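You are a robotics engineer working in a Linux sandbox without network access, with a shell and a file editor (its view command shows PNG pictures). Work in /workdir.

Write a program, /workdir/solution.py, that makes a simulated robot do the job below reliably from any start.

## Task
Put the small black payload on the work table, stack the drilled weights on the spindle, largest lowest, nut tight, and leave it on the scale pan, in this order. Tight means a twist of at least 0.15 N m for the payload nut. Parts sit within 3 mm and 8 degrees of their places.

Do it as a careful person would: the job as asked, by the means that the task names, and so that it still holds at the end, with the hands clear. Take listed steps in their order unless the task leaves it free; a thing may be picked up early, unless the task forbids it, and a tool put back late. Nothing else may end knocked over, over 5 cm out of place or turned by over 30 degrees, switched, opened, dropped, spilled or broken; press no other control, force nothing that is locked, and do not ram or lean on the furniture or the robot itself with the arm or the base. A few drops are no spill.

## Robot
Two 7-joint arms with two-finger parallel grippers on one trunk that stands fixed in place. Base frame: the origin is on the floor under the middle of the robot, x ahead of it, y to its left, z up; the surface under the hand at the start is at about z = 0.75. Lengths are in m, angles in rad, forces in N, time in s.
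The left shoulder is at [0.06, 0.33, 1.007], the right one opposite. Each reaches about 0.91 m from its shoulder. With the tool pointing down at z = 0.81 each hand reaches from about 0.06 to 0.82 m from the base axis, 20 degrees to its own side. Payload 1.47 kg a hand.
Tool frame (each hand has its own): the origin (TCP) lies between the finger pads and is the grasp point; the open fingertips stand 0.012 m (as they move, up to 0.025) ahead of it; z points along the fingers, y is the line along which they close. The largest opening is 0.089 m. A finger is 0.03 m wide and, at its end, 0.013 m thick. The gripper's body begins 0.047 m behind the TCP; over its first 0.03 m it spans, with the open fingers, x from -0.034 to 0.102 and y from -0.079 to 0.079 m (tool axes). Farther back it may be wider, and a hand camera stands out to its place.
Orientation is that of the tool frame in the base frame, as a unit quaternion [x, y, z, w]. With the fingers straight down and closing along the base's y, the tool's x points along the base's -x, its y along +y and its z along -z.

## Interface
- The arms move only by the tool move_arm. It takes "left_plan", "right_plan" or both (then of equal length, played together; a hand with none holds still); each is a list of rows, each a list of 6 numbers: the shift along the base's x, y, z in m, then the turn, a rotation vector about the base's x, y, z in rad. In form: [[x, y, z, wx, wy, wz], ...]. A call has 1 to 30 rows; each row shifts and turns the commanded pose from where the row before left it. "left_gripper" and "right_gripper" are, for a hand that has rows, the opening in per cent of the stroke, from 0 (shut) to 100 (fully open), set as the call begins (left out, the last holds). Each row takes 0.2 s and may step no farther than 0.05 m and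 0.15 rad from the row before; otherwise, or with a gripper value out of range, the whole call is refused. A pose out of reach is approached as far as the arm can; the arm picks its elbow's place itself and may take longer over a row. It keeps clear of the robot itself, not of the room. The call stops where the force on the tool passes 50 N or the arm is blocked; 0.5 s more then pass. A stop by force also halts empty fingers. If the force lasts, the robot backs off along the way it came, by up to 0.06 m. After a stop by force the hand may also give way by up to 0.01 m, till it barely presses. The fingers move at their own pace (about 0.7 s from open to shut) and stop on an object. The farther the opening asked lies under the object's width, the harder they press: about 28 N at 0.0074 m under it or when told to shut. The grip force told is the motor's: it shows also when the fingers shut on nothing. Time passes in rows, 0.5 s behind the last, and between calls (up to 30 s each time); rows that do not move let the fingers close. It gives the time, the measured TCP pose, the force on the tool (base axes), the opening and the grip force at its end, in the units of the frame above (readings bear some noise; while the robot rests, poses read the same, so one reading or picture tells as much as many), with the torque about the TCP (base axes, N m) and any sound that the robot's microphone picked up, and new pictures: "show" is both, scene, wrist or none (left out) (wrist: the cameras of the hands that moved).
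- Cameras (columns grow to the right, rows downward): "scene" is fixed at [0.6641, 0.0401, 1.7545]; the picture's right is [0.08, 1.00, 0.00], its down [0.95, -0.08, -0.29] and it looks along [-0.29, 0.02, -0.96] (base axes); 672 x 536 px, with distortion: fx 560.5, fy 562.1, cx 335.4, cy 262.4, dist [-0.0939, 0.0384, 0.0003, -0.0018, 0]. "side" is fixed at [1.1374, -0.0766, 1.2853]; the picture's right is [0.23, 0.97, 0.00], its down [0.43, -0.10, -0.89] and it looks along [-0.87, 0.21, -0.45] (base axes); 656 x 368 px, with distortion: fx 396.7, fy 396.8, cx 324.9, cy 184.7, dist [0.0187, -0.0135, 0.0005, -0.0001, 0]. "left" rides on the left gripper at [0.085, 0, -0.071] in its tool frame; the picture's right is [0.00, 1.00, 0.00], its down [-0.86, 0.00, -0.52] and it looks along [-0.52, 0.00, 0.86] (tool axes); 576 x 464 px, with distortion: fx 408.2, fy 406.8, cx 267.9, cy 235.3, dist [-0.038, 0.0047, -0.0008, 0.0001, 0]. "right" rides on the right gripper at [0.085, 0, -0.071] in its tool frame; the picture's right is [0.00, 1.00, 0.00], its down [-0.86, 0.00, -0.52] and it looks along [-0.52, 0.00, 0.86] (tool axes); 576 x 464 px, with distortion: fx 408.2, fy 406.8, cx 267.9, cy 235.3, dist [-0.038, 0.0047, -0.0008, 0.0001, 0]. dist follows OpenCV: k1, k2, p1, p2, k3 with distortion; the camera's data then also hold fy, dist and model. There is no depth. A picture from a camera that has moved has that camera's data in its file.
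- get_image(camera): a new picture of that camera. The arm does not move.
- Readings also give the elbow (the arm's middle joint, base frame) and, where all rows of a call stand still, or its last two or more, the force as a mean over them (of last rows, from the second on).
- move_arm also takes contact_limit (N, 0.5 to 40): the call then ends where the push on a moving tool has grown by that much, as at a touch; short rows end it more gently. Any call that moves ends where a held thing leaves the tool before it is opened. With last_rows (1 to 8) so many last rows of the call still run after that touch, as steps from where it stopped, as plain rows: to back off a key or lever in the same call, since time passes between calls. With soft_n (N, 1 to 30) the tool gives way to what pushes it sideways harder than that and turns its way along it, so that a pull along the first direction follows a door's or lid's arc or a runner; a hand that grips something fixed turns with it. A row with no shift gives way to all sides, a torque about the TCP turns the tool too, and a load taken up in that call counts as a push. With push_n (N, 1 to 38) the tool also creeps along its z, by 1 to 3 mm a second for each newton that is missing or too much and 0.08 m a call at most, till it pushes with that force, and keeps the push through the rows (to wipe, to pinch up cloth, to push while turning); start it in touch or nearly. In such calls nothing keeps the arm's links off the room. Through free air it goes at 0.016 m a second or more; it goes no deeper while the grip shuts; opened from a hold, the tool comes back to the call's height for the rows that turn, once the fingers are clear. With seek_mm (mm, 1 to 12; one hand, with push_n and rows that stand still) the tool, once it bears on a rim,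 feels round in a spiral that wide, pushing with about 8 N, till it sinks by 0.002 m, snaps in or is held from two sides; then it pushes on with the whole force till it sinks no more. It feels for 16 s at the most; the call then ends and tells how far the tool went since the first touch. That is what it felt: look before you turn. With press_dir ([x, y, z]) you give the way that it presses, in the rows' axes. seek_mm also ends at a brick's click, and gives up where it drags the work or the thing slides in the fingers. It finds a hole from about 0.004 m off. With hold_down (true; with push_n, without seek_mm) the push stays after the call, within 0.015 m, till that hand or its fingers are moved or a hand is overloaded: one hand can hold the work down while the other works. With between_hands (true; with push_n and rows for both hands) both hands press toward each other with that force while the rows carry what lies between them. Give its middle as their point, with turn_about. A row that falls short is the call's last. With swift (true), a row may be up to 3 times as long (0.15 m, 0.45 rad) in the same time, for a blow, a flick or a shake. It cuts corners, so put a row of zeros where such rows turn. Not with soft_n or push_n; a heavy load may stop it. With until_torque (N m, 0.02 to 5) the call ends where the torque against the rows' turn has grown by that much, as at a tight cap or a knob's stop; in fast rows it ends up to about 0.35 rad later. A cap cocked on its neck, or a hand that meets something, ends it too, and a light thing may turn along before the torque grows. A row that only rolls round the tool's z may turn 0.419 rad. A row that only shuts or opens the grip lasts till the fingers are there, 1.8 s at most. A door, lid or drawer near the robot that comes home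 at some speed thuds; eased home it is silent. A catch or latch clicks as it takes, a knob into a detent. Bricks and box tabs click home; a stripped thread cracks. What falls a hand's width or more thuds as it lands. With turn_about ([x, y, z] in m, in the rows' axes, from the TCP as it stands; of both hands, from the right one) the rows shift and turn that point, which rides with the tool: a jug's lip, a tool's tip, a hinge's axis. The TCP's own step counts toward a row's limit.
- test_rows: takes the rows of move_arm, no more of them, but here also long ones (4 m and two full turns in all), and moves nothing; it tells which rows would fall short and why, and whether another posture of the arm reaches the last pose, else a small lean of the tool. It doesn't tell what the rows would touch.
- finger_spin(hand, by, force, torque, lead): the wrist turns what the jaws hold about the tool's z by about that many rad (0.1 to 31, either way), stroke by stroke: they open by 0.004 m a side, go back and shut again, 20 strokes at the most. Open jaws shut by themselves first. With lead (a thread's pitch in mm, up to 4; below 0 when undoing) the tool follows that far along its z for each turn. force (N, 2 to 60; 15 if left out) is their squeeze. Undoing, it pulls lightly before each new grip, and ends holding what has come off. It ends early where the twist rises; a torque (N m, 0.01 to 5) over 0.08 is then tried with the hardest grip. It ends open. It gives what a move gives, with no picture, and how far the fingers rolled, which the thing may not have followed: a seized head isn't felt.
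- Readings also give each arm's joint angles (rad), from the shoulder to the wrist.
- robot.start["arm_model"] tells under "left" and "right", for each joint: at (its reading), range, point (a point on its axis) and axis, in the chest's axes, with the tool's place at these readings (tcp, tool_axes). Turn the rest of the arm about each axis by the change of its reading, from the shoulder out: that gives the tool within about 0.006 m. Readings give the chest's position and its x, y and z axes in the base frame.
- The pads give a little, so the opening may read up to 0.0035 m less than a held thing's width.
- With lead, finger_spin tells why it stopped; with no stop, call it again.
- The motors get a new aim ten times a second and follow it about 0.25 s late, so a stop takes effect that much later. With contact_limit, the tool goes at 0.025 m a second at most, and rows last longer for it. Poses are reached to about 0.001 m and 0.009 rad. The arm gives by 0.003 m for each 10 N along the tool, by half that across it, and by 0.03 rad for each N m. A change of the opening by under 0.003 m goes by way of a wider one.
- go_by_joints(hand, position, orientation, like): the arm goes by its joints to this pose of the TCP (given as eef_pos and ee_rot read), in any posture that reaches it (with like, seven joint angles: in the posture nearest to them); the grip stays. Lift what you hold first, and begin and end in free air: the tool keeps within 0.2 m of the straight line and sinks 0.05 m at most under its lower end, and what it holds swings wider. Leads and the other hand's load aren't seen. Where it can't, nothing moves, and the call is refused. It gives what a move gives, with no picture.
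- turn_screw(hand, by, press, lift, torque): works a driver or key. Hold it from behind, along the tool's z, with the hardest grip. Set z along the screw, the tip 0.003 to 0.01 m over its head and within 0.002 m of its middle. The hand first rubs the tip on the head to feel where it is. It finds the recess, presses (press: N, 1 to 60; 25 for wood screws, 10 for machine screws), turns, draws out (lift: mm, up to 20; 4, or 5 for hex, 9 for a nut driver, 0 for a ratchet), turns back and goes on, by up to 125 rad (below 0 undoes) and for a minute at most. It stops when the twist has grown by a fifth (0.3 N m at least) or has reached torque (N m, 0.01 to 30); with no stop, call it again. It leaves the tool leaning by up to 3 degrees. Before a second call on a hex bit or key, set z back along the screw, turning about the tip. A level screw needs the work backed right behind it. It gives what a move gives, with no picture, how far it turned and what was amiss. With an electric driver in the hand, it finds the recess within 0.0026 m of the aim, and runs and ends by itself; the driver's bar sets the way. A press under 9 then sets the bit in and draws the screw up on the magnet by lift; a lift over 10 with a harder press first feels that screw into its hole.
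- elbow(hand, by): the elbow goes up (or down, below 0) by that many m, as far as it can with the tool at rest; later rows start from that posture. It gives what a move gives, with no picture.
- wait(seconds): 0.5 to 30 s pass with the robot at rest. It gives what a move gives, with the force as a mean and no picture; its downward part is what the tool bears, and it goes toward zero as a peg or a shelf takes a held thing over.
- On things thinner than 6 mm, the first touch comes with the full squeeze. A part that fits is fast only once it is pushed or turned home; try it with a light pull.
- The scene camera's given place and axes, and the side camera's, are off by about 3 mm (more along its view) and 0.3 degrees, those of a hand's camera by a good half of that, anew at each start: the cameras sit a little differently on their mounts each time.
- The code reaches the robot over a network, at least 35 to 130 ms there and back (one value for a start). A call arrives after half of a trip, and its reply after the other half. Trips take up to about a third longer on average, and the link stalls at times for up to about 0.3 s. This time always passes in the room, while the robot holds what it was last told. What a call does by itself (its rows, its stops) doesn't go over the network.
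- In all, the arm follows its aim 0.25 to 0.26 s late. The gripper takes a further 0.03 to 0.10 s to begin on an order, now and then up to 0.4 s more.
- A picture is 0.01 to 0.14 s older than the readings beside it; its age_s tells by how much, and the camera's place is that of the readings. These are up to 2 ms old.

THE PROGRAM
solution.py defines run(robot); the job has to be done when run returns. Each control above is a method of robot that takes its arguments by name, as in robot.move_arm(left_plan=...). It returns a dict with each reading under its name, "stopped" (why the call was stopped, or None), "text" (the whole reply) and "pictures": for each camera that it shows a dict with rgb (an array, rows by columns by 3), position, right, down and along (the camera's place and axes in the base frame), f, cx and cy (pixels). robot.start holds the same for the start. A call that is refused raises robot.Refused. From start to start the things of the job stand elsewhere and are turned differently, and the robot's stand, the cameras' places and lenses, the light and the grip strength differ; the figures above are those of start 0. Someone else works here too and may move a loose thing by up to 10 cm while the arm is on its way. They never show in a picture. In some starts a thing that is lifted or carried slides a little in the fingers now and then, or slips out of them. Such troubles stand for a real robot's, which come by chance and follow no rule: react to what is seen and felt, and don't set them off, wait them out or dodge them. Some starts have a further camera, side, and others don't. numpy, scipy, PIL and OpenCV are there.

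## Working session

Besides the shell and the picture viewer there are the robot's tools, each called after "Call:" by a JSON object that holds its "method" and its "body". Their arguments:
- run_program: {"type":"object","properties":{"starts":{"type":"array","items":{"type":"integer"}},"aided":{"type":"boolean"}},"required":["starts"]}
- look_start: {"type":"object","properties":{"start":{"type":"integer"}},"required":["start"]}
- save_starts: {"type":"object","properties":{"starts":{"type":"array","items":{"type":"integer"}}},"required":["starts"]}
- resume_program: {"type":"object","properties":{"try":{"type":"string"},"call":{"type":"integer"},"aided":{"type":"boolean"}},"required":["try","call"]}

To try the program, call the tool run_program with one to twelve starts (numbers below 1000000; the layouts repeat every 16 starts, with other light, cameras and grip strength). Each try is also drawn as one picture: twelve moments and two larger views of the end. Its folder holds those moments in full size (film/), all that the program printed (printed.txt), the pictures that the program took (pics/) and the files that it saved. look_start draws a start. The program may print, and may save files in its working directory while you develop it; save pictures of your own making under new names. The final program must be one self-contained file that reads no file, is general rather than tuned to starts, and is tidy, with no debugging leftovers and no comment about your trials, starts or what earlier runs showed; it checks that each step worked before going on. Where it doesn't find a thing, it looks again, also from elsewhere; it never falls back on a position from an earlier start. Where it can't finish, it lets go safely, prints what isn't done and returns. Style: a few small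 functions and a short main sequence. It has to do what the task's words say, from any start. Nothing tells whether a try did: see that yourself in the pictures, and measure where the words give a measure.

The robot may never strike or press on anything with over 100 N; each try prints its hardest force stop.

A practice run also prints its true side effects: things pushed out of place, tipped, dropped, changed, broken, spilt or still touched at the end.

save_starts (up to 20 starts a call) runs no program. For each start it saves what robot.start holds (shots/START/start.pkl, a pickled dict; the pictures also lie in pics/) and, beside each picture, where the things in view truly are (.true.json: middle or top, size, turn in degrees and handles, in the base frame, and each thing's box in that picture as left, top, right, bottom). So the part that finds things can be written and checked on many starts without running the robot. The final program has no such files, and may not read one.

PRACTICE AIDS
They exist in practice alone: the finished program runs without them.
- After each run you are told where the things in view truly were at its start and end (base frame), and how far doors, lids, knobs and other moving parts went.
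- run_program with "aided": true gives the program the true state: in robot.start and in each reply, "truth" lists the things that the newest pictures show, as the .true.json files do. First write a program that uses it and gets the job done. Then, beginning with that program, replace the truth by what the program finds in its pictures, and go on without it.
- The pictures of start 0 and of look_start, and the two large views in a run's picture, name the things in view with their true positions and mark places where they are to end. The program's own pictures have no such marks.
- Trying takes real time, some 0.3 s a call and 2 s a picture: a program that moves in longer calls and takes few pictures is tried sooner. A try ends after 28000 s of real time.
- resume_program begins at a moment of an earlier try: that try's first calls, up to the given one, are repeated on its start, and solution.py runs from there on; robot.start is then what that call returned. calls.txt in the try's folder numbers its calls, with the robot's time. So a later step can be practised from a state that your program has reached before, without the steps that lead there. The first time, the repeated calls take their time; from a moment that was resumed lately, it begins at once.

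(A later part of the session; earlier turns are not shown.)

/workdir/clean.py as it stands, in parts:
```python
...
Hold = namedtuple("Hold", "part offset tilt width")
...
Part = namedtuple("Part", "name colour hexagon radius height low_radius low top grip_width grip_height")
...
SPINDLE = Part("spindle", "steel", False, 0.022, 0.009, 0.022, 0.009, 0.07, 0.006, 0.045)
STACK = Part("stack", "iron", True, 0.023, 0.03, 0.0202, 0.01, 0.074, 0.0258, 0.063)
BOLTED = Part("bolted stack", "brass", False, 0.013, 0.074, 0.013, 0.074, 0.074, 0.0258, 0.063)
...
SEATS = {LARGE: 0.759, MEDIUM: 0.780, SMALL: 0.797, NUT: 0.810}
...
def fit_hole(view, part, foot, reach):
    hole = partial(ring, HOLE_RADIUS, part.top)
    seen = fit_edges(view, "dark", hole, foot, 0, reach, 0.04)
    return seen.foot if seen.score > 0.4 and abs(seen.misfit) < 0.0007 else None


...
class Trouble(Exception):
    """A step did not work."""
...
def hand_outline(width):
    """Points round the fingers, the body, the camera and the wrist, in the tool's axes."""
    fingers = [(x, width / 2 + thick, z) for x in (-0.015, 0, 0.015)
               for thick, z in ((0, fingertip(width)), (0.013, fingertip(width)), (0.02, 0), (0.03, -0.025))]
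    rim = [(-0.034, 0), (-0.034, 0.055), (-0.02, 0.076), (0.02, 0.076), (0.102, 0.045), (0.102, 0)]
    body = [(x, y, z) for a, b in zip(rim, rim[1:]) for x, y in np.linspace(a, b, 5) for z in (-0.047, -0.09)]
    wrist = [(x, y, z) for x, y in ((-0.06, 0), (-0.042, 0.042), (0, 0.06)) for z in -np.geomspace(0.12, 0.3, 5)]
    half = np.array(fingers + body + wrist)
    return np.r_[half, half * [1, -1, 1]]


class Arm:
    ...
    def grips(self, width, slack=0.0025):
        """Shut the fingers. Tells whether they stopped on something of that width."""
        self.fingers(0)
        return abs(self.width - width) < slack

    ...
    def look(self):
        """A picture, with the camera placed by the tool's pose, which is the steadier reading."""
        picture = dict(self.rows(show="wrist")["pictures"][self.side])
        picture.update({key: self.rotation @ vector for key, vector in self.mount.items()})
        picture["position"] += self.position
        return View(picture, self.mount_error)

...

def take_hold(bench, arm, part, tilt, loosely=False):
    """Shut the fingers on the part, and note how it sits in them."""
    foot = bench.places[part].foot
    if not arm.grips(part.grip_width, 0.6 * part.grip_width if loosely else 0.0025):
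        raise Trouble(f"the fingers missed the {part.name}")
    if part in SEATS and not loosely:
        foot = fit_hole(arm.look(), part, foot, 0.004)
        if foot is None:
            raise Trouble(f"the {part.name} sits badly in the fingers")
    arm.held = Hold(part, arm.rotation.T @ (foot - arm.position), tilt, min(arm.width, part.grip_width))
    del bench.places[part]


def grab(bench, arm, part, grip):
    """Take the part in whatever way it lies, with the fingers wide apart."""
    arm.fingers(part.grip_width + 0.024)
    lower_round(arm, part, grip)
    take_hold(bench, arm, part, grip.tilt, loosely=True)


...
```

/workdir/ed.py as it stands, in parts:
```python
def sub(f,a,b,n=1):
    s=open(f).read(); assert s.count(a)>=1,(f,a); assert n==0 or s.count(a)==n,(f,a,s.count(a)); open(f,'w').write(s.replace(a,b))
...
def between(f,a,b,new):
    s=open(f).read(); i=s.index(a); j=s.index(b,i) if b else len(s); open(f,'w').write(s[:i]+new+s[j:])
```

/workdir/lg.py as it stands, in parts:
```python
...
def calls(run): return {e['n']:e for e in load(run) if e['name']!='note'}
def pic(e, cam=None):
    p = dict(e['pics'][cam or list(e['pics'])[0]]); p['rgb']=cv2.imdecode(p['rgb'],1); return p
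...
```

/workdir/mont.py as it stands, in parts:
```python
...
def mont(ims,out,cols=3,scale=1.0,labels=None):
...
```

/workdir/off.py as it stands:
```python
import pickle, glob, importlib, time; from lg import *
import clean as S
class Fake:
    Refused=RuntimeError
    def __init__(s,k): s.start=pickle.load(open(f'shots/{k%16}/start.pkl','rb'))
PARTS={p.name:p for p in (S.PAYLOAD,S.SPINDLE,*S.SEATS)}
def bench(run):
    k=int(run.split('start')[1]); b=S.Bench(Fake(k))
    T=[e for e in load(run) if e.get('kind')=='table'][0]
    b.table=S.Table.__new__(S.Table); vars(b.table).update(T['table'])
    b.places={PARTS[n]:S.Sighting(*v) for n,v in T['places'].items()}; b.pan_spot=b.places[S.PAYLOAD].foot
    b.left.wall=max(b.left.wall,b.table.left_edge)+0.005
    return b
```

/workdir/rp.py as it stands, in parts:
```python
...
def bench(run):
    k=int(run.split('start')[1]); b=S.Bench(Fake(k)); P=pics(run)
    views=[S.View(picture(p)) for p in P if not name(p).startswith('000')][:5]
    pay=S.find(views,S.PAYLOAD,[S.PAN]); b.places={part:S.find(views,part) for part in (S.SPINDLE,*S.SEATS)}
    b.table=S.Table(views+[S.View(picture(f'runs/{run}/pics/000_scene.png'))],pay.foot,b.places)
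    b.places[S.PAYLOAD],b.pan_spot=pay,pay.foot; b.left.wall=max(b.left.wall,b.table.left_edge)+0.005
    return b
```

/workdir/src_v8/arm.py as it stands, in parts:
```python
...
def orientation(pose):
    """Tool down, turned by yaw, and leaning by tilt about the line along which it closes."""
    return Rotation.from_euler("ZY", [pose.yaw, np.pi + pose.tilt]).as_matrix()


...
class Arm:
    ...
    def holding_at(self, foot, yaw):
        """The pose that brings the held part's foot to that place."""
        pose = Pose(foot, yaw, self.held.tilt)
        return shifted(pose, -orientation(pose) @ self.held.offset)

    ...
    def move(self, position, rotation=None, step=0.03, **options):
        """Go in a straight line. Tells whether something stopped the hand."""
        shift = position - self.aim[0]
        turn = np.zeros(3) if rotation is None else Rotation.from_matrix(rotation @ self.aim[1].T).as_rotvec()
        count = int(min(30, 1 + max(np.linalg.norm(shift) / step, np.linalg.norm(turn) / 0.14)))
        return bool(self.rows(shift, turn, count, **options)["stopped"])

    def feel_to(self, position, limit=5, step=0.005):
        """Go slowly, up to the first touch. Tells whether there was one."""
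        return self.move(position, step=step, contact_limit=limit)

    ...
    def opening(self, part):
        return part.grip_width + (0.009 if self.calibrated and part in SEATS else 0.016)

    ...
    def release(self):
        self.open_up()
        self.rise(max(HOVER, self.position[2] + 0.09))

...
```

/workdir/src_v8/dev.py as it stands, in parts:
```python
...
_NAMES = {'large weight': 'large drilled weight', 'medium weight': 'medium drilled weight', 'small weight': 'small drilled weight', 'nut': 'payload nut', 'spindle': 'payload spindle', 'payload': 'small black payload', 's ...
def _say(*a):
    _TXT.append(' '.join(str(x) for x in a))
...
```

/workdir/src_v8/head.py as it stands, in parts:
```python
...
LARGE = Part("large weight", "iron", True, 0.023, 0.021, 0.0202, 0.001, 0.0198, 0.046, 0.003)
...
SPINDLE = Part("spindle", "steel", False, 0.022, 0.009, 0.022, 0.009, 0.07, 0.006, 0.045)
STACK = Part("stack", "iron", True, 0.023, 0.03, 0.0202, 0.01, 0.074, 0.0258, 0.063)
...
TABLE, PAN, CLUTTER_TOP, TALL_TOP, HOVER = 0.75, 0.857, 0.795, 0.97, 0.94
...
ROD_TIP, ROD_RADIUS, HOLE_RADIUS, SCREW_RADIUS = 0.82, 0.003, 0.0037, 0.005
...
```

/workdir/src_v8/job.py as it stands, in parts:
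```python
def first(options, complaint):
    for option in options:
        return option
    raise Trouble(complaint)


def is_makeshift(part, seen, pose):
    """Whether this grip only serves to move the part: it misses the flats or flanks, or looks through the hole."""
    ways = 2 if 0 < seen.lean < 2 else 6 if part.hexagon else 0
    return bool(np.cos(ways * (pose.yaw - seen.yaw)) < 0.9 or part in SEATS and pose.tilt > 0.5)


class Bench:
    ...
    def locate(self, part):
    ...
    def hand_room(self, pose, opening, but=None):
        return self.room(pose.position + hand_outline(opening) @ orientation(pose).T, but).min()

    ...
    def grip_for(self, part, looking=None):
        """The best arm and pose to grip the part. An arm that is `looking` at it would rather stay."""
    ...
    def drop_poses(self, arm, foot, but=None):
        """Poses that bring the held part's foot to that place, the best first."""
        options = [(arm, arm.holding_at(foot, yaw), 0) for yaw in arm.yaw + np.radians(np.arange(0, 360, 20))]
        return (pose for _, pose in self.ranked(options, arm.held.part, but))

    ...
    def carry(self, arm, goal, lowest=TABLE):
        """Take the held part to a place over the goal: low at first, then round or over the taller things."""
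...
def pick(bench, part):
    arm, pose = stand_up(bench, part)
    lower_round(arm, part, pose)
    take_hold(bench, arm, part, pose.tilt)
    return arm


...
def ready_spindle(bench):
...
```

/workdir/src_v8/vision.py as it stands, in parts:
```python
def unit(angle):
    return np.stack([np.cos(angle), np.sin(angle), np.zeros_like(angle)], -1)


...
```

```bash
cd /workdir; python3 lg.py 041_start93 147 153 l | cut -c1-260; cat > t93.py <<'E'
from off import *; from mont import mont
C=calls('041_start93')
ns=[n for n,e in C.items() if e['pics'] and 148<=n<=245]
print(ns)
ims=[];lab=[]
for n in [149]+[n for n in ns if n>=176][:8]:
    p=pic(C[n]); ims.append(p['rgb'][...,::-1]); lab.append(n)
mont(ims,'viz/a.png',3,0.8,lab)
for n in ns:
    t=C[n]['truth'].get('payload nut') if C[n]['truth'] else None
    if t: print(n,t['centre'],t['tilt'],t['foot_top_z'])
E
./py t93.py | head -50
```

```text
147 t326.4 go_b  {'hand': 'left'} |l [0.4565,0.002,0.8809] y204.8 F[-0.2,0.0,-0.4] T[0.05,0.03,-0.02] w0.0255 g27.7
148 t327.6 move [('l',2,[-0.0369,-0.0175,0.02,0.0,0.0,0.0])]  |l [0.4184,-0.0156,0.902] y204.8 F[0.0,0.3,-0.5] T[-0.01,-0.02,0.03] w0.0255 g27.7
149 t328.5 move [('l',1,[0.0,0.0,0.0,0.0,0.0,0.0])] {'show': 'wrist'} |l [0.4184,-0.0155,0.9017] y204.8 F[0.2,0.7,0.1] T[-0.01,0.02,0.01] w0.0255 g27.3
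150 t330.0 move [('l',2,[0.0381,0.0201,-0.0292,0.0,0.0,0.0])]  |l [0.4561,0.0051,0.8718] y204.8 F[0.0,0.5,0.4] T[-0.04,-0.02,0.01] w0.0254 g28.2
151 t331.8 move [('l',14,[0.0,-0.0,-0.026,0.0,0.0,0.0])] {'contact_limit': 3} |l [0.4574,0.0041,0.8628] y204.8 F[0.7,-0.5,0.6] T[0.04,0.01,-0.01] w0.0001 g22.7 STOP
152 t332.9 move [('l',1,[0.0,0.0,0.0,0.0,0.0,0.0])] {'left_gripper': 10.236220472440943} |l [0.4573,0.004,0.863] y204.8 F[0.9,0.1,0.9] T[-0.01,0.0,-0.01] w0.0104 g0.0
153 t334.1 move [('l',3,[0.0,0.0,0.0772,0.0,0.0,0.0])]  |l [0.4583,0.0026,0.9416] y204.8 F[0.8,1.3,-0.4] T[-0.02,-0.01,0.01] w0.0104 g0.0
[149, 156, 158, 161, 163, 164, 167, 170, 173, 176, 179, 183, 188, 195, 198, 201, 204, 207, 214, 221, 228, 235, 238, 242]
149 [0.421, -0.014, 0.874] 1 [0.867, 0.882]
156 [0.437, 0.033, 0.757] 180 [0.75, 0.764]
158 [0.437, 0.033, 0.757] 180 [0.75, 0.764]
161 [0.437, 0.033, 0.757] 180 [0.75, 0.764]
163 [0.437, 0.033, 0.757] 180 [0.75, 0.764]
164 [0.437, 0.033, 0.757] 180 [0.75, 0.764]
167 [0.437, 0.033, 0.757] 180 [0.75, 0.764]
170 [0.437, 0.033, 0.757] 180 [0.75, 0.764]
173 [0.437, 0.033, 0.757] 180 [0.75, 0.764]
176 [0.437, 0.033, 0.757] 180 [0.75, 0.764]
179 [0.437, 0.033, 0.757] 180 [0.75, 0.764]
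183 [0.437, 0.033, 0.757] 180 [0.75, 0.764]
188 [0.437, 0.033, 0.757] 180 [0.75, 0.764]
195 [0.437, 0.033, 0.757] 180 [0.75, 0.764]
198 [0.437, 0.033, 0.757] 180 [0.75, 0.764]
201 [0.437, 0.033, 0.757] 180 [0.75, 0.764]
204 [0.437, 0.033, 0.757] 180 [0.75, 0.764]
207 [0.437, 0.033, 0.757] 180 [0.75, 0.764]
214 [0.437, 0.033, 0.757] 180 [0.75, 0.764]
221 [0.437, 0.033, 0.757] 180 [0.75, 0.764]
228 [0.437, 0.033, 0.757] 180 [0.75, 0.764]
235 [0.437, 0.033, 0.757] 180 [0.75, 0.764]
238 [0.437, 0.033, 0.757] 180 [0.75, 0.764]
242 [0.437, 0.033, 0.757] 180 [0.75, 0.764]
```

View /workdir/viz/a.png

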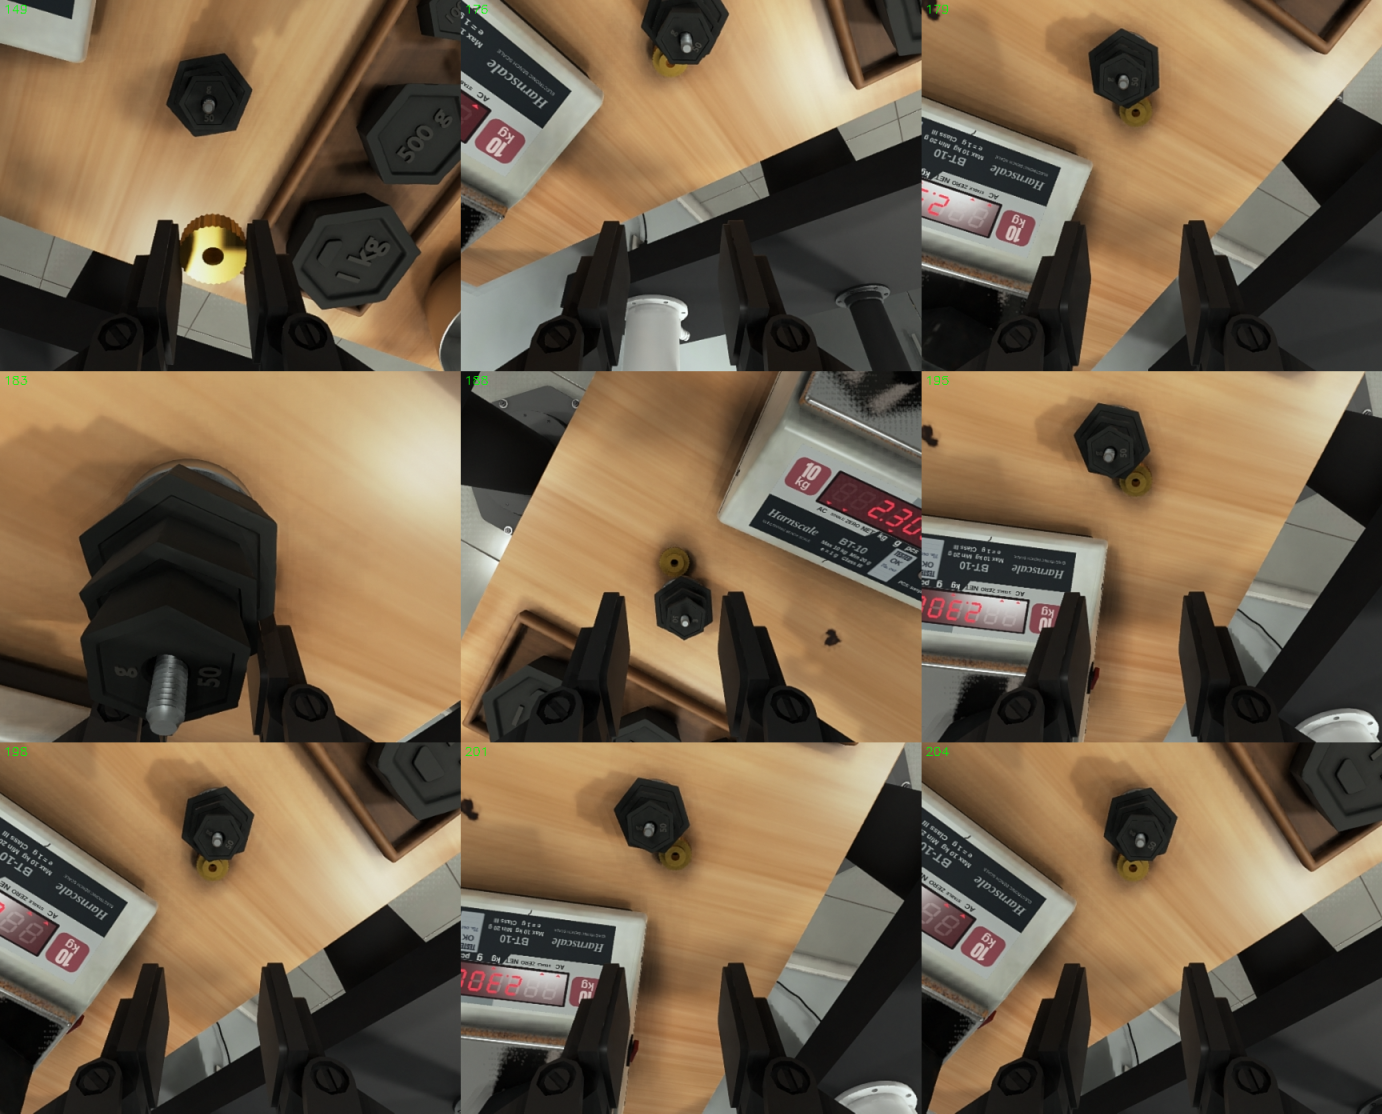

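```bash
cd /workdir; grep -c "sits badly" runs/*/printed.txt | grep -v ":0"; for s in 92 95 96; do echo == $s; grep -n -B14 -A3 "slip_on TROUBLE" runs/041_start$s/trace.txt | grep -v "free_hands $" | cut -c1-140 | head -42; done
```

```text
runs/015_start2/printed.txt:1
runs/017_start8/printed.txt:4
runs/025_start9/printed.txt:1
runs/027_start15/printed.txt:2
runs/029_start21/printed.txt:1
runs/034_start54/printed.txt:1
runs/035_start67/printed.txt:1
runs/039_start10/printed.txt:2
runs/041_start93/printed.txt:2
== 92
24-   skim 271 lift 45 left 74
25-   route [[0.33,0.03]] foot z 0.85 cpu 0.0
26-95 t227 sight_rod (([0.0,0.1],),hex,[0.3,0.9],slid,[-0.1,-0.2,0.7],([-1.4,-0.3],1.8,5))
27-97 t232 enters (False,[-0.2,0.0,-1.7],40.0)
28-100 t234 sight_rod (([0.3,0.4],),hex,[0.3,1.0],slid,[-2.2,-0.1,-0.3],([-1.3,-0.4],2.4,6))
29-102 t239 enters (False,[0.4,0.2,0.4],40.0)
30-105 t242 sight_rod (([0.3,0.3],),hex,[0.1,0.9],slid,[-2.2,-0.1,-0.3],([-1.0,0.3],2.9,6))
31-107 t246 enters (False,[-0.4,0.3,-1.5],40.0)
32-110 t249 sight_rod (([0.1,0.2],),hex,[0.2,0.9],slid,[-2.1,-0.2,-0.3],([-0.9,-0.1],2.9,6))
33-112 t254 enters (False,[-0.2,-0.1,0.3],40.0)
34-115 t256 sight_rod (([0.6,0.5],),hex,[0.3,1.0],slid,[-2.3,-0.2,-0.3],([-1.6,-0.0],2.7,6))
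35-117 t261 enters (False,[0.8,-0.7,0.6],40.0)
36-120 t264 sight_rod (([0.4,0.3],),hex,[0.2,1.0],slid,[-2.0,-0.1,-0.3],([-1.3,0.2],3.0,6))
37-122 t268 enters (False,[-0.6,-0.3,-1.3],40.0)
38:123 t269 slip_on TROUBLE the medium weight would not go on the rod
39-   skim 83 lift 15 left 0
40-   route [[0.27,0.07]] foot z 0.858 cpu 0.0
41-130 t287 put_on_table [0.266 0.074 0.94 ]
43-133 t292 approach (med,r,([0.265,0.076,0.777]),yaw,335,tilt,0,room,24.0,([-0.0,0.2],0.0,0),lean,0,(0.83))
44-137 t304 take_hold (med,[-1.4,-0.3,28.1],34.0,,([0.7,-0.5],0.0,0))
45-   skim 0 lift 0 left 86
46-   route [[0.33,0.03]] foot z 0.85 cpu 0.0
47-142 t311 sight_rod (([-0.1,0.3],),hex,[-0.2,0.8],slid,[0.0,0.4,0.5],([0.2,0.5],-1.0,0))
48-145 t318 enters (True,[0.1,-0.4,-40.0],40.0)
49-147 t321 slip_on 
50-150 t332 approach (sma,r,([ 0.281,-0.03 , 0.778]),yaw,67,tilt,0,room,8.0,([-0.2,-0.3],0.0,0),lean,0,(0.98))
51-153 t344 take_hold TROUBLE the fingers missed the small weight
52:153 t344 slip_on TROUBLE the fingers missed the small weight
54-161 t364 approach (sma,r,([0.252,0.045,0.778]),yaw,13,tilt,0,room,17.5,([0.2,-0.3],0.0,0),lean,0,(0.97))
55-165 t377 take_hold (sma,[-0.1,-0.3,27.6],27.2,,([0.3,-0.7],0.0,0))
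56-   skim 21 lift 15 left 64
57-   route [[0.34,0.03]] foot z 0.85 cpu 0.0
58-171 t384 sight_rod (([-0.0,0.2],),hex,[-0.4,0.8],slid,[-0.4,0.5,0.0],([0.4,-0.3],0.5,4))
59-174 t391 enters (True,[0.3,0.2,-22.1],23.0)
60-176 t393 slip_on 
61-179 t400 approach (nut,r,([0.592,0.012,0.778]),yaw,15,tilt,0,room,14.4,([0.2,0.6],0.0,0),lean,0,(0.91))
62-183 t413 take_hold (nut,[-0.7,0.1,28.3],26.1,,([0.9,-0.2],0.0,1))
63:185 t421 slip_on TROUBLE the nut slipped out of the fingers
65-200 t453 approach (nut,l,([0.467,0.021,0.778]),yaw,135,tilt,0,room,12.0,([0.1,0.6],0.0,0),lean,0,(0.97))
66-204 t466 take_hold (nut,[0.6,0.3,28.0],25.9,,([-0.6,-0.3],0.0,1))
== 95
1-12 t21 look_around ({spi: ([0.258,0.046],0.98),lar: ([0.36,0.061],0.97),med: ([0.54,0.07],0.94),sma: ([0.648,0.143],0.97),nut: ([0.446,0.0
2-15 t40 approach (pay,l,([0.511,0.282,0.883]),yaw,190,tilt,0,room,36.9,([2.9,1.8],0.0,0),lean,0,(1.18))
3-18 t50 take_hold (pay,[-0.5,-0.3,26.3],46.1,,([2.9,1.8],0.0,0))
4-   skim 145 lift 15 left 0
5-   route [[0.66,0.28]] foot z 0.872 cpu 0.0
6-25 t68 put_on_table [0.655 0.285 0.939]
7-25 t68 clear_pan 
8-36 t84 calibrate (left,[2.2,1.4,1.0,-2.6,-3.9,2.4],([0.4,0.2],))
9-51 t106 calibrate (right,[2.4,-1.7,-0.0,-1.1,3.4,0.1],([0.4,0.4],))
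10-55 t115 approach (lar,r,([0.364,0.06 ,0.778]),yaw,66,tilt,8,room,4.0,([0.3,0.4],0.0,0),lean,0,(0.9))
11:57 t127 slip_on TROUBLE the hand touched something on its way to the large weight
13-65 t144 approach (lar,r,([0.406,0.02 ,0.776]),yaw,65,tilt,0,room,4.9,([-0.4,-0.1],0.0,0),lean,0,(0.9))
14-69 t158 take_hold (lar,[-0.8,0.1,24.9],46.1,,([-0.1,0.9],0.0,0))
--
22-   skim 198 lift 44 left 82
23-   route [[0.26,0.04]] foot z 0.85 cpu 0.0
24-92 t207 sight_rod (([-0.2,-1.8],),hex,[-0.4,-1.8],slid,[0.1,0.1,0.7],([-0.1,1.1],1.3,5))
25-94 t211 enters (False,[-0.1,0.5,-0.2],40.0)
26-97 t214 sight_rod (([-0.6,-1.5],),hex,[-0.6,-1.3],slid,[0.1,0.1,0.7],([-0.3,1.1],0.9,5))
27-99 t218 enters (False,[1.3,-0.9,-0.4],40.0)
28-102 t220 sight_rod (([-0.7,-1.4],),hex,[-0.7,-1.0],slid,[0.1,-0.0,0.7],([0.3,0.1],1.9,5))
29-104 t224 enters (False,[-1.4,0.6,0.0],40.0)
30-107 t227 sight_rod (([0.0,-2.2],),hex,[-0.3,-1.9],slid,[0.1,0.2,0.7],([0.1,0.7],1.6,5))
31-109 t231 enters (False,[1.2,-0.6,-0.2],40.0)
32-112 t234 sight_rod (([-0.2,-2.1],),hex,[-0.3,-1.8],slid,[0.1,0.1,0.7],([0.1,0.5],1.6,5))
33-114 t238 enters (False,[-0.4,0.2,0.2],40.0)
34-117 t240 sight_rod (([-0.5,-1.7],),hex,[-0.5,-1.4],slid,[0.1,0.2,0.6],([0.2,0.7],1.1,5))
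35-119 t245 enters (False,[0.5,-0.0,0.7],40.0)
36:120 t245 slip_on TROUBLE the medium weight would not go on the rod
37-   skim 93 lift 15 left 2
38-   route [[0.35,0.04]] foot z 0.861 cpu 0.0
39-127 t261 put_on_table [0.354 0.038 0.941]
--
41-130 t266 approach (med,r,([0.355,0.038,0.779]),yaw,119,tilt,-8,room,12.4,([-0.2,-0.6],0.0,0),lean,0,(0.95))
42-134 t279 take_hold (med,[-1.0,0.1,27.7],34.1,,([0.2,-0.3],0.0,0))
43-   skim 0 lift 0 left 97
44-   route [[0.26,0.04]] foot z 0.85 cpu 0.0
45-139 t288 sight_rod (([-0.2,-0.7],),hex,[-0.3,-0.5],slid,[-0.7,0.1,0.1],([1.1,0.7],0.1,0))
46-141 t293 enters (False,[-0.3,-0.1,-1.4],40.0)
47-144 t296 sight_rod (([0.4,-0.2],),hex,[-0.7,0.0],slid,[-0.7,0.0,0.1],([1.1,1.4],-0.1,0))
48-147 t302 enters (True,[0.9,0.3,-39.4],40.0)
49-149 t305 slip_on 
== 96
1-12 t21 look_around ({spi: ([0.251,0.024],0.99),lar: ([0.363,-0.009],0.96),med: ([0.618,0.083],0.91),sma: ([0.476,0.007],0.93),nut: ([0.621
2-15 t36 approach (pay,l,([0.498,0.224,0.883]),yaw,189,tilt,0,room,40.8,([5.3,1.6],0.0,0),lean,0,(1.12))
3-18 t48 take_hold (pay,[-0.3,0.2,26.3],46.3,,([5.3,1.6],0.0,0))
4-   skim 132 lift 14 left 2
5-   route [[0.63,0.22]] foot z 0.871 cpu 0.0
6-25 t65 put_on_table [0.632 0.22  0.94 ]
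7-25 t65 clear_pan 
8-36 t80 calibrate (left,[0.3,3.2,-3.5,-1.9,1.7,-2.4],([-0.1,0.1],))
9-51 t104 calibrate (right,[0.9,0.2,0.5,-0.6,1.5,-2.3],([-0.3,-0.0],))
10-55 t113 approach (lar,r,([ 0.363,-0.01 , 0.776]),yaw,95,tilt,0,room,13.8,([-0.5,0.7],0.0,0),lean,0,(0.98))
11-59 t127 take_hold (lar,[-0.1,0.6,24.6],45.8,,([-0.5,0.4],0.0,0))
12-   skim 24 lift 16 left 91
13-   route [[0.25,0.02]] foot z 0.85 cpu 0.0
14-65 t134 sight_rod TROUBLE the large weight has shifted in the fingers
15:65 t134 slip_on TROUBLE the large weight has shifted in the fingers
16-   skim 23 lift 16 left 39
17-   route [[0.26,0.12]] foot z 0.885 cpu 0.0
18-72 t153 put_on_table [0.264 0.115 0.939]
--
22-   skim 0 lift 0 left 93
23-   route [[0.26,0.02]] foot z 0.85 cpu 0.0
24-84 t178 sight_rod (([0.0,0.0],),hex,[0.0,0.0],slid,[-0.1,0.6,-0.0],([0.6,0.3],-0.2,0))
25-87 t186 enters (True,[-0.1,-0.4,-60.7],61.0)
26-89 t189 slip_on 
27-93 t200 approach (med,l,([0.614,0.082,0.777]),yaw,143,tilt,0,room,8.0,([0.0,0.6],0.0,0),lean,0,(0.88))
28-97 t213 take_hold (med,[0.2,0.1,28.2],34.1,,([-0.0,0.4],0.0,0))
29-   skim 0 lift 0 left 365
30-   route [[0.6,0.02],[0.25,0.02]] foot z 0.85 cpu 1.6
31-103 t224 sight_rod (([-0.5,-0.4],),hex,[0.0,0.4],slid,[0.0,-0.1,0.1],([-0.4,0.3],-0.2,0))
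32-106 t231 enters (True,[0.3,-1.0,-39.7],40.0)
33-108 t234 slip_on 
34-111 t239 approach (sma,l,([0.477,0.005,0.778]),yaw,88,tilt,0,room,25.3,([0.2,-0.3],0.0,0),lean,0,(0.98))
35-114 t251 take_hold TROUBLE the fingers missed the small weight
36:114 t251 slip_on TROUBLE the fingers missed the small weight
38-122 t271 approach (sma,l,([ 0.413,-0.002, 0.778]),yaw,94,tilt,0,room,32.0,([0.6,-0.5],0.0,0),lean,0,(0.97))
39-126 t283 take_hold (sma,[-0.1,0.1,27.4],27.1,,([0.4,-0.4],0.0,0))
```

```bash
cd /workdir; for r in 029_start21 034_start54 035_start67; do echo == $r; grep -B2 -A5 "take_hold TROUBLE.*sits badly" runs/$r/trace.txt | grep -v "free_hands $" | cut -c1-140 | head -12; done; cat src/scen_wall.py; cat src/scen_drop.py; cat ed.py
```

```text
== 029_start21
113 t219 approach (lar,l,([0.384,0.1  ,0.781]),yaw,247,tilt,32,room,12.0,([-1.0,-1.1],0.0,0),lean,0,(0.7))
117 t233 take_hold TROUBLE the large weight sits badly in the fingers
117 t233 slip_on TROUBLE the large weight sits badly in the fingers
122 t239 approach (lar,l,([0.384,0.1  ,0.781]),yaw,247,tilt,32,room,12.0,([-0.1,-0.9],0.0,0),lean,0,(0.68))
126 t253 take_hold (lar,[-5.2,-0.0,32.8],([0.3,-0.5],0.0,0))
   skim 0 lift 0 left 89
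== 034_start54
183 t350 approach (nut,l,([ 0.515,-0.082, 0.78 ]),yaw,120,tilt,-8,room,5.7,([0.7,-1.0],0.0,180),lean,0,(0.96))
187 t362 take_hold TROUBLE the nut sits badly in the fingers
187 t362 slip_on TROUBLE the nut sits badly in the fingers
192 t372 approach (nut,l,([ 0.515,-0.086, 0.78 ]),yaw,280,tilt,8,room,5.4,([-0.1,0.3],0.0,180),lean,0,(0.88))
196 t383 take_hold (nut,[3.6,0.4,32.0],([0.4,-0.1],0.0,180))
   skim 0 lift 0 left 45
== 035_start67
89 t166 approach (lar,r,([0.296,0.149,0.781]),yaw,157,tilt,32,room,4.0,([0.2,-0.0],0.0,0),lean,0,(0.71))
93 t178 take_hold TROUBLE the large weight sits badly in the fingers
93 t178 slip_on TROUBLE the large weight sits badly in the fingers
111 t210 approach (lar,l,([0.308,0.138,0.779]),yaw,37,tilt,-16,room,-8.0,([-0.3,0.1],0.0,0),lean,0,(0.58))
115 t221 take_hold (lar,[0.3,-0.6,28.7],([1.7,-0.2],0.0,0))
   skim 0 lift 0 left 159


def _lay(bench, part, times):
    bench.missed.add(part)
    for k in range(times):
        approach(bench, part)
        seen = bench.places[part]
        if seen.lean > 2: return
        bench.places[part] = seen._replace(lean=np.pi) if not seen.lean else seen._replace(foot=seen.foot + 0.03 * unit(seen.yaw), yaw=seen.yaw + np.pi)
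        arm, pose = bench.grip_for(part)
        bench.use(arm).travel(hover_over(pose))
        turn_over(bench, arm, part, pose)
def _hem(bench, part, skew):
    arm, pose = approach(bench, part)
    pose = grip_pose(part, bench.places[part].foot, pose.yaw + skew, -0.14)
    arm.travel(hover_over(pose)); grab(bench, arm, part, pose)
    d = bench.table.distance(bench.table.scale); gap = max(0.02, 1.15 * part.radius + 0.002)
    others = lambda feet: np.min([apart(feet, s.foot) for s in bench.places.values()], 0).clip(max=0.1)
    def good(pose): return bench.hand_room(pose, arm.width + 0.01) > -0.012
    pose = first(filter(good, bench.table_poses(arm, lambda feet: -5 * abs(d[bench.table.cell(feet)] - gap) + others(feet) + bench.table.inside[bench.table.cell(feet)].clip(max=0.03))), 'nowall')
    bench.carry(arm, pose, 0.87); set_down(bench, arm, TABLE)
def _try(bench, part):
    _say('   --', _TRUTH[_NAMES[part.name]])
    for _ in range(4):
        if succeeds(bench, 'right ' + part.name, lambda b: put_on_table(b, pick(b, part), b.open_ground)): break
        bench.spoiled += [(arm.position, arm.yaw) for arm in bench.arms]
        succeeds(bench, 'free', free_hands)
    _say('   end', _TRUTH[_NAMES[part.name]])
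def _run(robot):
    bench = Bench(robot)
    look_around(bench)
    achieves(bench, 'pan', clear_pan)
    for part, skew in ((SMALL, 0.52), (MEDIUM, 0.4), (LARGE, -0.45)):
        _say('=====', part.name)
        if not succeeds(bench, 'hem ' + part.name, lambda b: _hem(b, part, skew)): succeeds(bench, 'free', free_hands)
        _try(bench, part)
    _say('===== payload')
    if not succeeds(bench, 'lay', lambda b: _lay(b, PAYLOAD, 2)): succeeds(bench, 'free', free_hands)
    _try(bench, PAYLOAD)


_ti = tighten; _done = []
def tighten(bench):
    arm = bench.left
    if STACK in bench.places: turn_nut(bench)
    while not _done:
        lift_stack(bench)
        pose = first(bench.table_poses(arm, lambda feet: bench.free_room(feet).clip(max=0.06)), 'x')
        bench.carry(arm, pose, TABLE + 0.16)
        arm.fingers(0.06); arm.rows(count=5)
        arm.rise(1.0); arm.look()
        _say('DROP', _TRUTH['payload spindle'])
        if _TRUTH['payload spindle']['tilt'] > 20: _done.append(1)
    _ti(bench)
def sub(f,a,b,n=1):
    s=open(f).read(); assert s.count(a)>=1,(f,a); assert n==0 or s.count(a)==n,(f,a,s.count(a)); open(f,'w').write(s.replace(a,b))
H,V,A,J,D='src/head.py','src/vision.py','src/arm.py','src/job.py','src/dev.py'
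def between(f,a,b,new):
    s=open(f).read(); i=s.index(a); j=s.index(b,i) if b else len(s); open(f,'w').write(s[:i]+new+s[j:])
```

```bash
cd /workdir; cp -r src src_v8b; cat > e1.py <<'E'
from ed import *
between(J,'def take_hold(','def grab(','''def take_hold(bench, arm, part, tilt, loosely=False):
    """Shut the fingers on the part, and note how it sits in them."""
    if not arm.grips(part.grip_width, 0.6 * part.grip_width if loosely else 0.0025):
        raise Trouble(f"the fingers missed the {part.name}")
    foot = bench.places.pop(part).foot
    sighted = fit_hole(arm.look(), part, foot, 0.004) if part in SEATS and not loosely else foot
    offset = arm.rotation.T @ ((foot if sighted is None else sighted) - arm.position)
    arm.held = Hold(part, offset, tilt, min(arm.width, part.grip_width))
    if sighted is None:
        raise Trouble(f"the hole of the {part.name} cannot be made out")


''')
sub(A,'''    body = [(x, y, z) for a, b in zip(rim, rim[1:]) for x, y in np.linspace(a, b, 5) for z in (-0.047, -0.09)]
''','''    body = [(x, y, z) for a, b in zip(rim, rim[1:]) for x, y in np.linspace(a, b, 5) for z in (-0.051, -0.09)]
    palm = [(x, 0, -0.051) for x in (-0.015, 0.015, 0.045)]
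''')
sub(A,'half = np.array(fingers + body + wrist)','half = np.array(fingers + body + palm + wrist)')
sub(H,'STACK = Part("stack", "iron", True, 0.023, 0.03, 0.0202, 0.01, 0.074,','STACK = Part("stack", "iron", True, 0.023, 0.03, 0.0202, 0.01, 0.07,')
E
python3 e1.py; grep -n "\.top" src/*.py | cut -c1-150; cat t_ask.py; cat t_wall.py
```

```text
src/job.py:81:        things += [(seen.foot[2] + max(part.height, part.top), apart(points, seen.foot) - 1.15 * part.radius)
src/job.py:283:    ray = seen + part.top * UP - view.eye
src/job.py:293:    foot, most_slide = arm.held_foot(), part.top - part.grip_height + 0.003
src/vision.py:141:    for foot in patches(view, "bright", SCREW_RADIUS, level, part.top):
src/vision.py:142:        head = fit_edges(view, "bright", partial(ring, SCREW_RADIUS, part.top), foot, 0, 0.003, 0.1)
src/vision.py:143:        inside, *around = (ring_light(view, head.foot, r, part.top) for r in (0.003, 0.009, 0.012, 0.015))
src/vision.py:233:    hole = partial(ring, HOLE_RADIUS, part.top)
from off import *
import os
for d in sorted(glob.glob('runs/03[235]_*')):
    run=d[5:]
    if not os.path.exists(d+'/log.pkl'): continue
    b=bench(run); out=[]
    for a in b.arms: a.calibrated=True
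    for part in list(b.places):
        arm,p=b.grip_for(part); r=b.hand_room(p,arm.opening(part),part)
        if r<0.008 or p.tilt<-0.2 or S.is_askew(part,b.places[part],p.yaw): out.append(f"{part.name[:3]} {arm.side[0]} t{np.degrees(p.tilt):.0f} r{1000*r:.0f}"+' ASKEW'*S.is_askew(part,b.places[part],p.yaw))
    print(run,out)
from off import *
import os
from multiprocessing import Pool
runs={}
for d in sorted(glob.glob('runs/0[23]*_*')):
    if os.path.exists(d+'/log.pkl') and int(d[5:8])>=29: runs[int(d.split('start')[1])%16]=d[5:]
def work(run):
    b=bench(run); rng=np.random.default_rng(0)
    for a in b.arms: a.calibrated=True
    b.places={}
    d=b.table.distance(b.table.scale); P=b.table.points[(abs(d-0.016)<0.002)&(b.table.inside>0.015)]
    c=b.table.points[b.table.scale].mean(0); P=P[np.argsort(np.arctan2(*(P-c)[:,1::-1].T))]; out=[]
    for f in P[np.linspace(0,len(P)-1,12,endpoint=False).astype(int)]:
        b.places[S.SMALL]=s=S.Sighting(f,rng.uniform(0,1.05),1,0); b.spoiled=[]; best=(-1,0)
        for k in range(3):
            try: arm,p=b.grip_for(S.SMALL)
            except S.Trouble: break
            r=b.hand_room(p,0.036,S.SMALL); best=max(best,(r,k))
            if r>=-0.012: break
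            b.spoiled.append((p.position,p.yaw))
        out.append(f"{1000*best[0]:4.0f}{'a' if S.is_askew(S.SMALL,s,p.yaw) else ' '}{k}")
    return run[4:].ljust(8)+str(c[:2].round(2))+' '.join(out)
if __name__=='__main__':
    for l in Pool(2).map(work,[runs[k] for k in sorted(runs)][1::2]): print(l)
```

```bash
cd /workdir; cat src_v8/head.py src_v8/vision.py src_v8/arm.py src_v8/job.py > old8.py; ./build.sh; cat > t_cmp.py <<'E'
from off import *
import os, off, old8, clean
from multiprocessing import Pool
runs=[d[5:] for d in sorted(glob.glob('runs/0[34][1235]_*')) if os.path.exists(d+'/log.pkl')]
def work(run):
    res=[]
    for M in (old8,clean):
        off.S=M; off.PARTS={p.name:p for p in (M.PAYLOAD,M.SPINDLE,*M.SEATS)}
        b=off.bench(run); out={}
        for a in b.arms: a.calibrated=True
        for part in list(b.places):
            arm,p=b.grip_for(part); r=b.hand_room(p,arm.opening(part),part)
            out[part.name]=(arm.side[0],round(np.degrees(p.yaw)%360),round(np.degrees(p.tilt)),round(1000*r), 'MK'*M.is_makeshift(part,b.places[part],p))
        res.append(out)
    return run,[(k[:3],res[0][k],res[1][k]) for k in res[0] if res[0][k][:3]!=res[1][k][:3]]
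if __name__=='__main__':
    for r,l in Pool(2).map(work,runs):
        if l: print(r,l)
    print(len(runs))
E
time ./py t_cmp.py
cat > src/scen_near.py <<'E'


_rng = np.random.default_rng(int(abs(time.time()) * 1000) % 100000); _fell = set(); _so = slip_on
def slip_on(bench, part):
    if part in _fell: return _so(bench, part)
    base = SPINDLE if part is LARGE else STACK
    if base is SPINDLE: ready_spindle(bench)
    seat = np.r_[bench.locate(base).foot[:2], SEATS[part]]
    arm = pick(bench, part)
    pose = first(bench.drop_poses(arm, seat, base), "no way to reach the spindle")
    bench.carry(arm, pose, ROD_TIP + 0.03)
    _fell.add(part)
    gap = (0.022 if part is LARGE else 0.025) + part.radius + _rng.uniform(0.001, 0.004)
    at = seat + gap * unit(pose.yaw + np.pi * _rng.integers(2) + _rng.uniform(-0.25, 0.25))
    at[2] = TABLE + 0.004
    pose = arm.holding_at(at, pose.yaw)
    arm.move(np.r_[pose.position[:2], arm.aim[0][2]], orientation(pose))
    arm.feel_to(pose.position, limit=3)
    arm.release(); arm.dropped.add(part); arm.look()
    _say('==== FELL', part.name, _TRUTH[_NAMES[part.name]]['centre'], _TRUTH[_NAMES[part.name]]['tilt'], _TRUTH['payload spindle']['centre'])
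    raise Trouble('scenario')
E
./build.sh dev near
```

```text
1175 clean.py
031_start22 [('lar', ('r', 78, -8, 20, ''), ('r', 78, 0, 22, '')), ('nut', ('r', 120, -8, 16, ''), ('r', 120, 0, 9, ''))]
031_start25 [('lar', ('r', 60, 0, 16, ''), ('r', 300, 0, 16, ''))]
032_start34 [('lar', ('r', 102, 8, 8, ''), ('r', 102, 0, 16, ''))]
032_start46 [('lar', ('r', 125, -8, 12, ''), ('r', 125, 0, 12, ''))]
033_start52 [('med', ('r', 31, 8, 8, ''), ('r', 31, 0, 15, ''))]
033_start54 [('nut', ('r', 150, 0, 8, ''), ('r', 135, 0, 16, ''))]
033_start55 [('lar', ('r', 4, 8, 4, ''), ('r', 4, 0, 2, ''))]
033_start56 [('lar', ('r', 79, 0, 24, ''), ('r', 19, 0, 21, ''))]
035_start70 [('nut', ('r', 150, 0, 11, ''), ('r', 135, 0, 16, ''))]
035_start78 [('lar', ('r', 125, -8, 12, ''), ('r', 125, 0, 14, ''))]
041_start100 [('med', ('r', 331, -16, 12, ''), ('r', 31, 0, 13, ''))]
041_start104 [('lar', ('r', 79, 0, 22, ''), ('r', 19, 0, 20, ''))]
041_start94 [('lar', ('r', 5, 0, 6, ''), ('r', 125, 0, 15, ''))]
041_start98 [('lar', ('r', 103, 8, 8, ''), ('r', 103, 0, 16, ''))]
42
1175 clean.py
real	7m37.498s
user	13m33.009s
sys	0m2.737s
```

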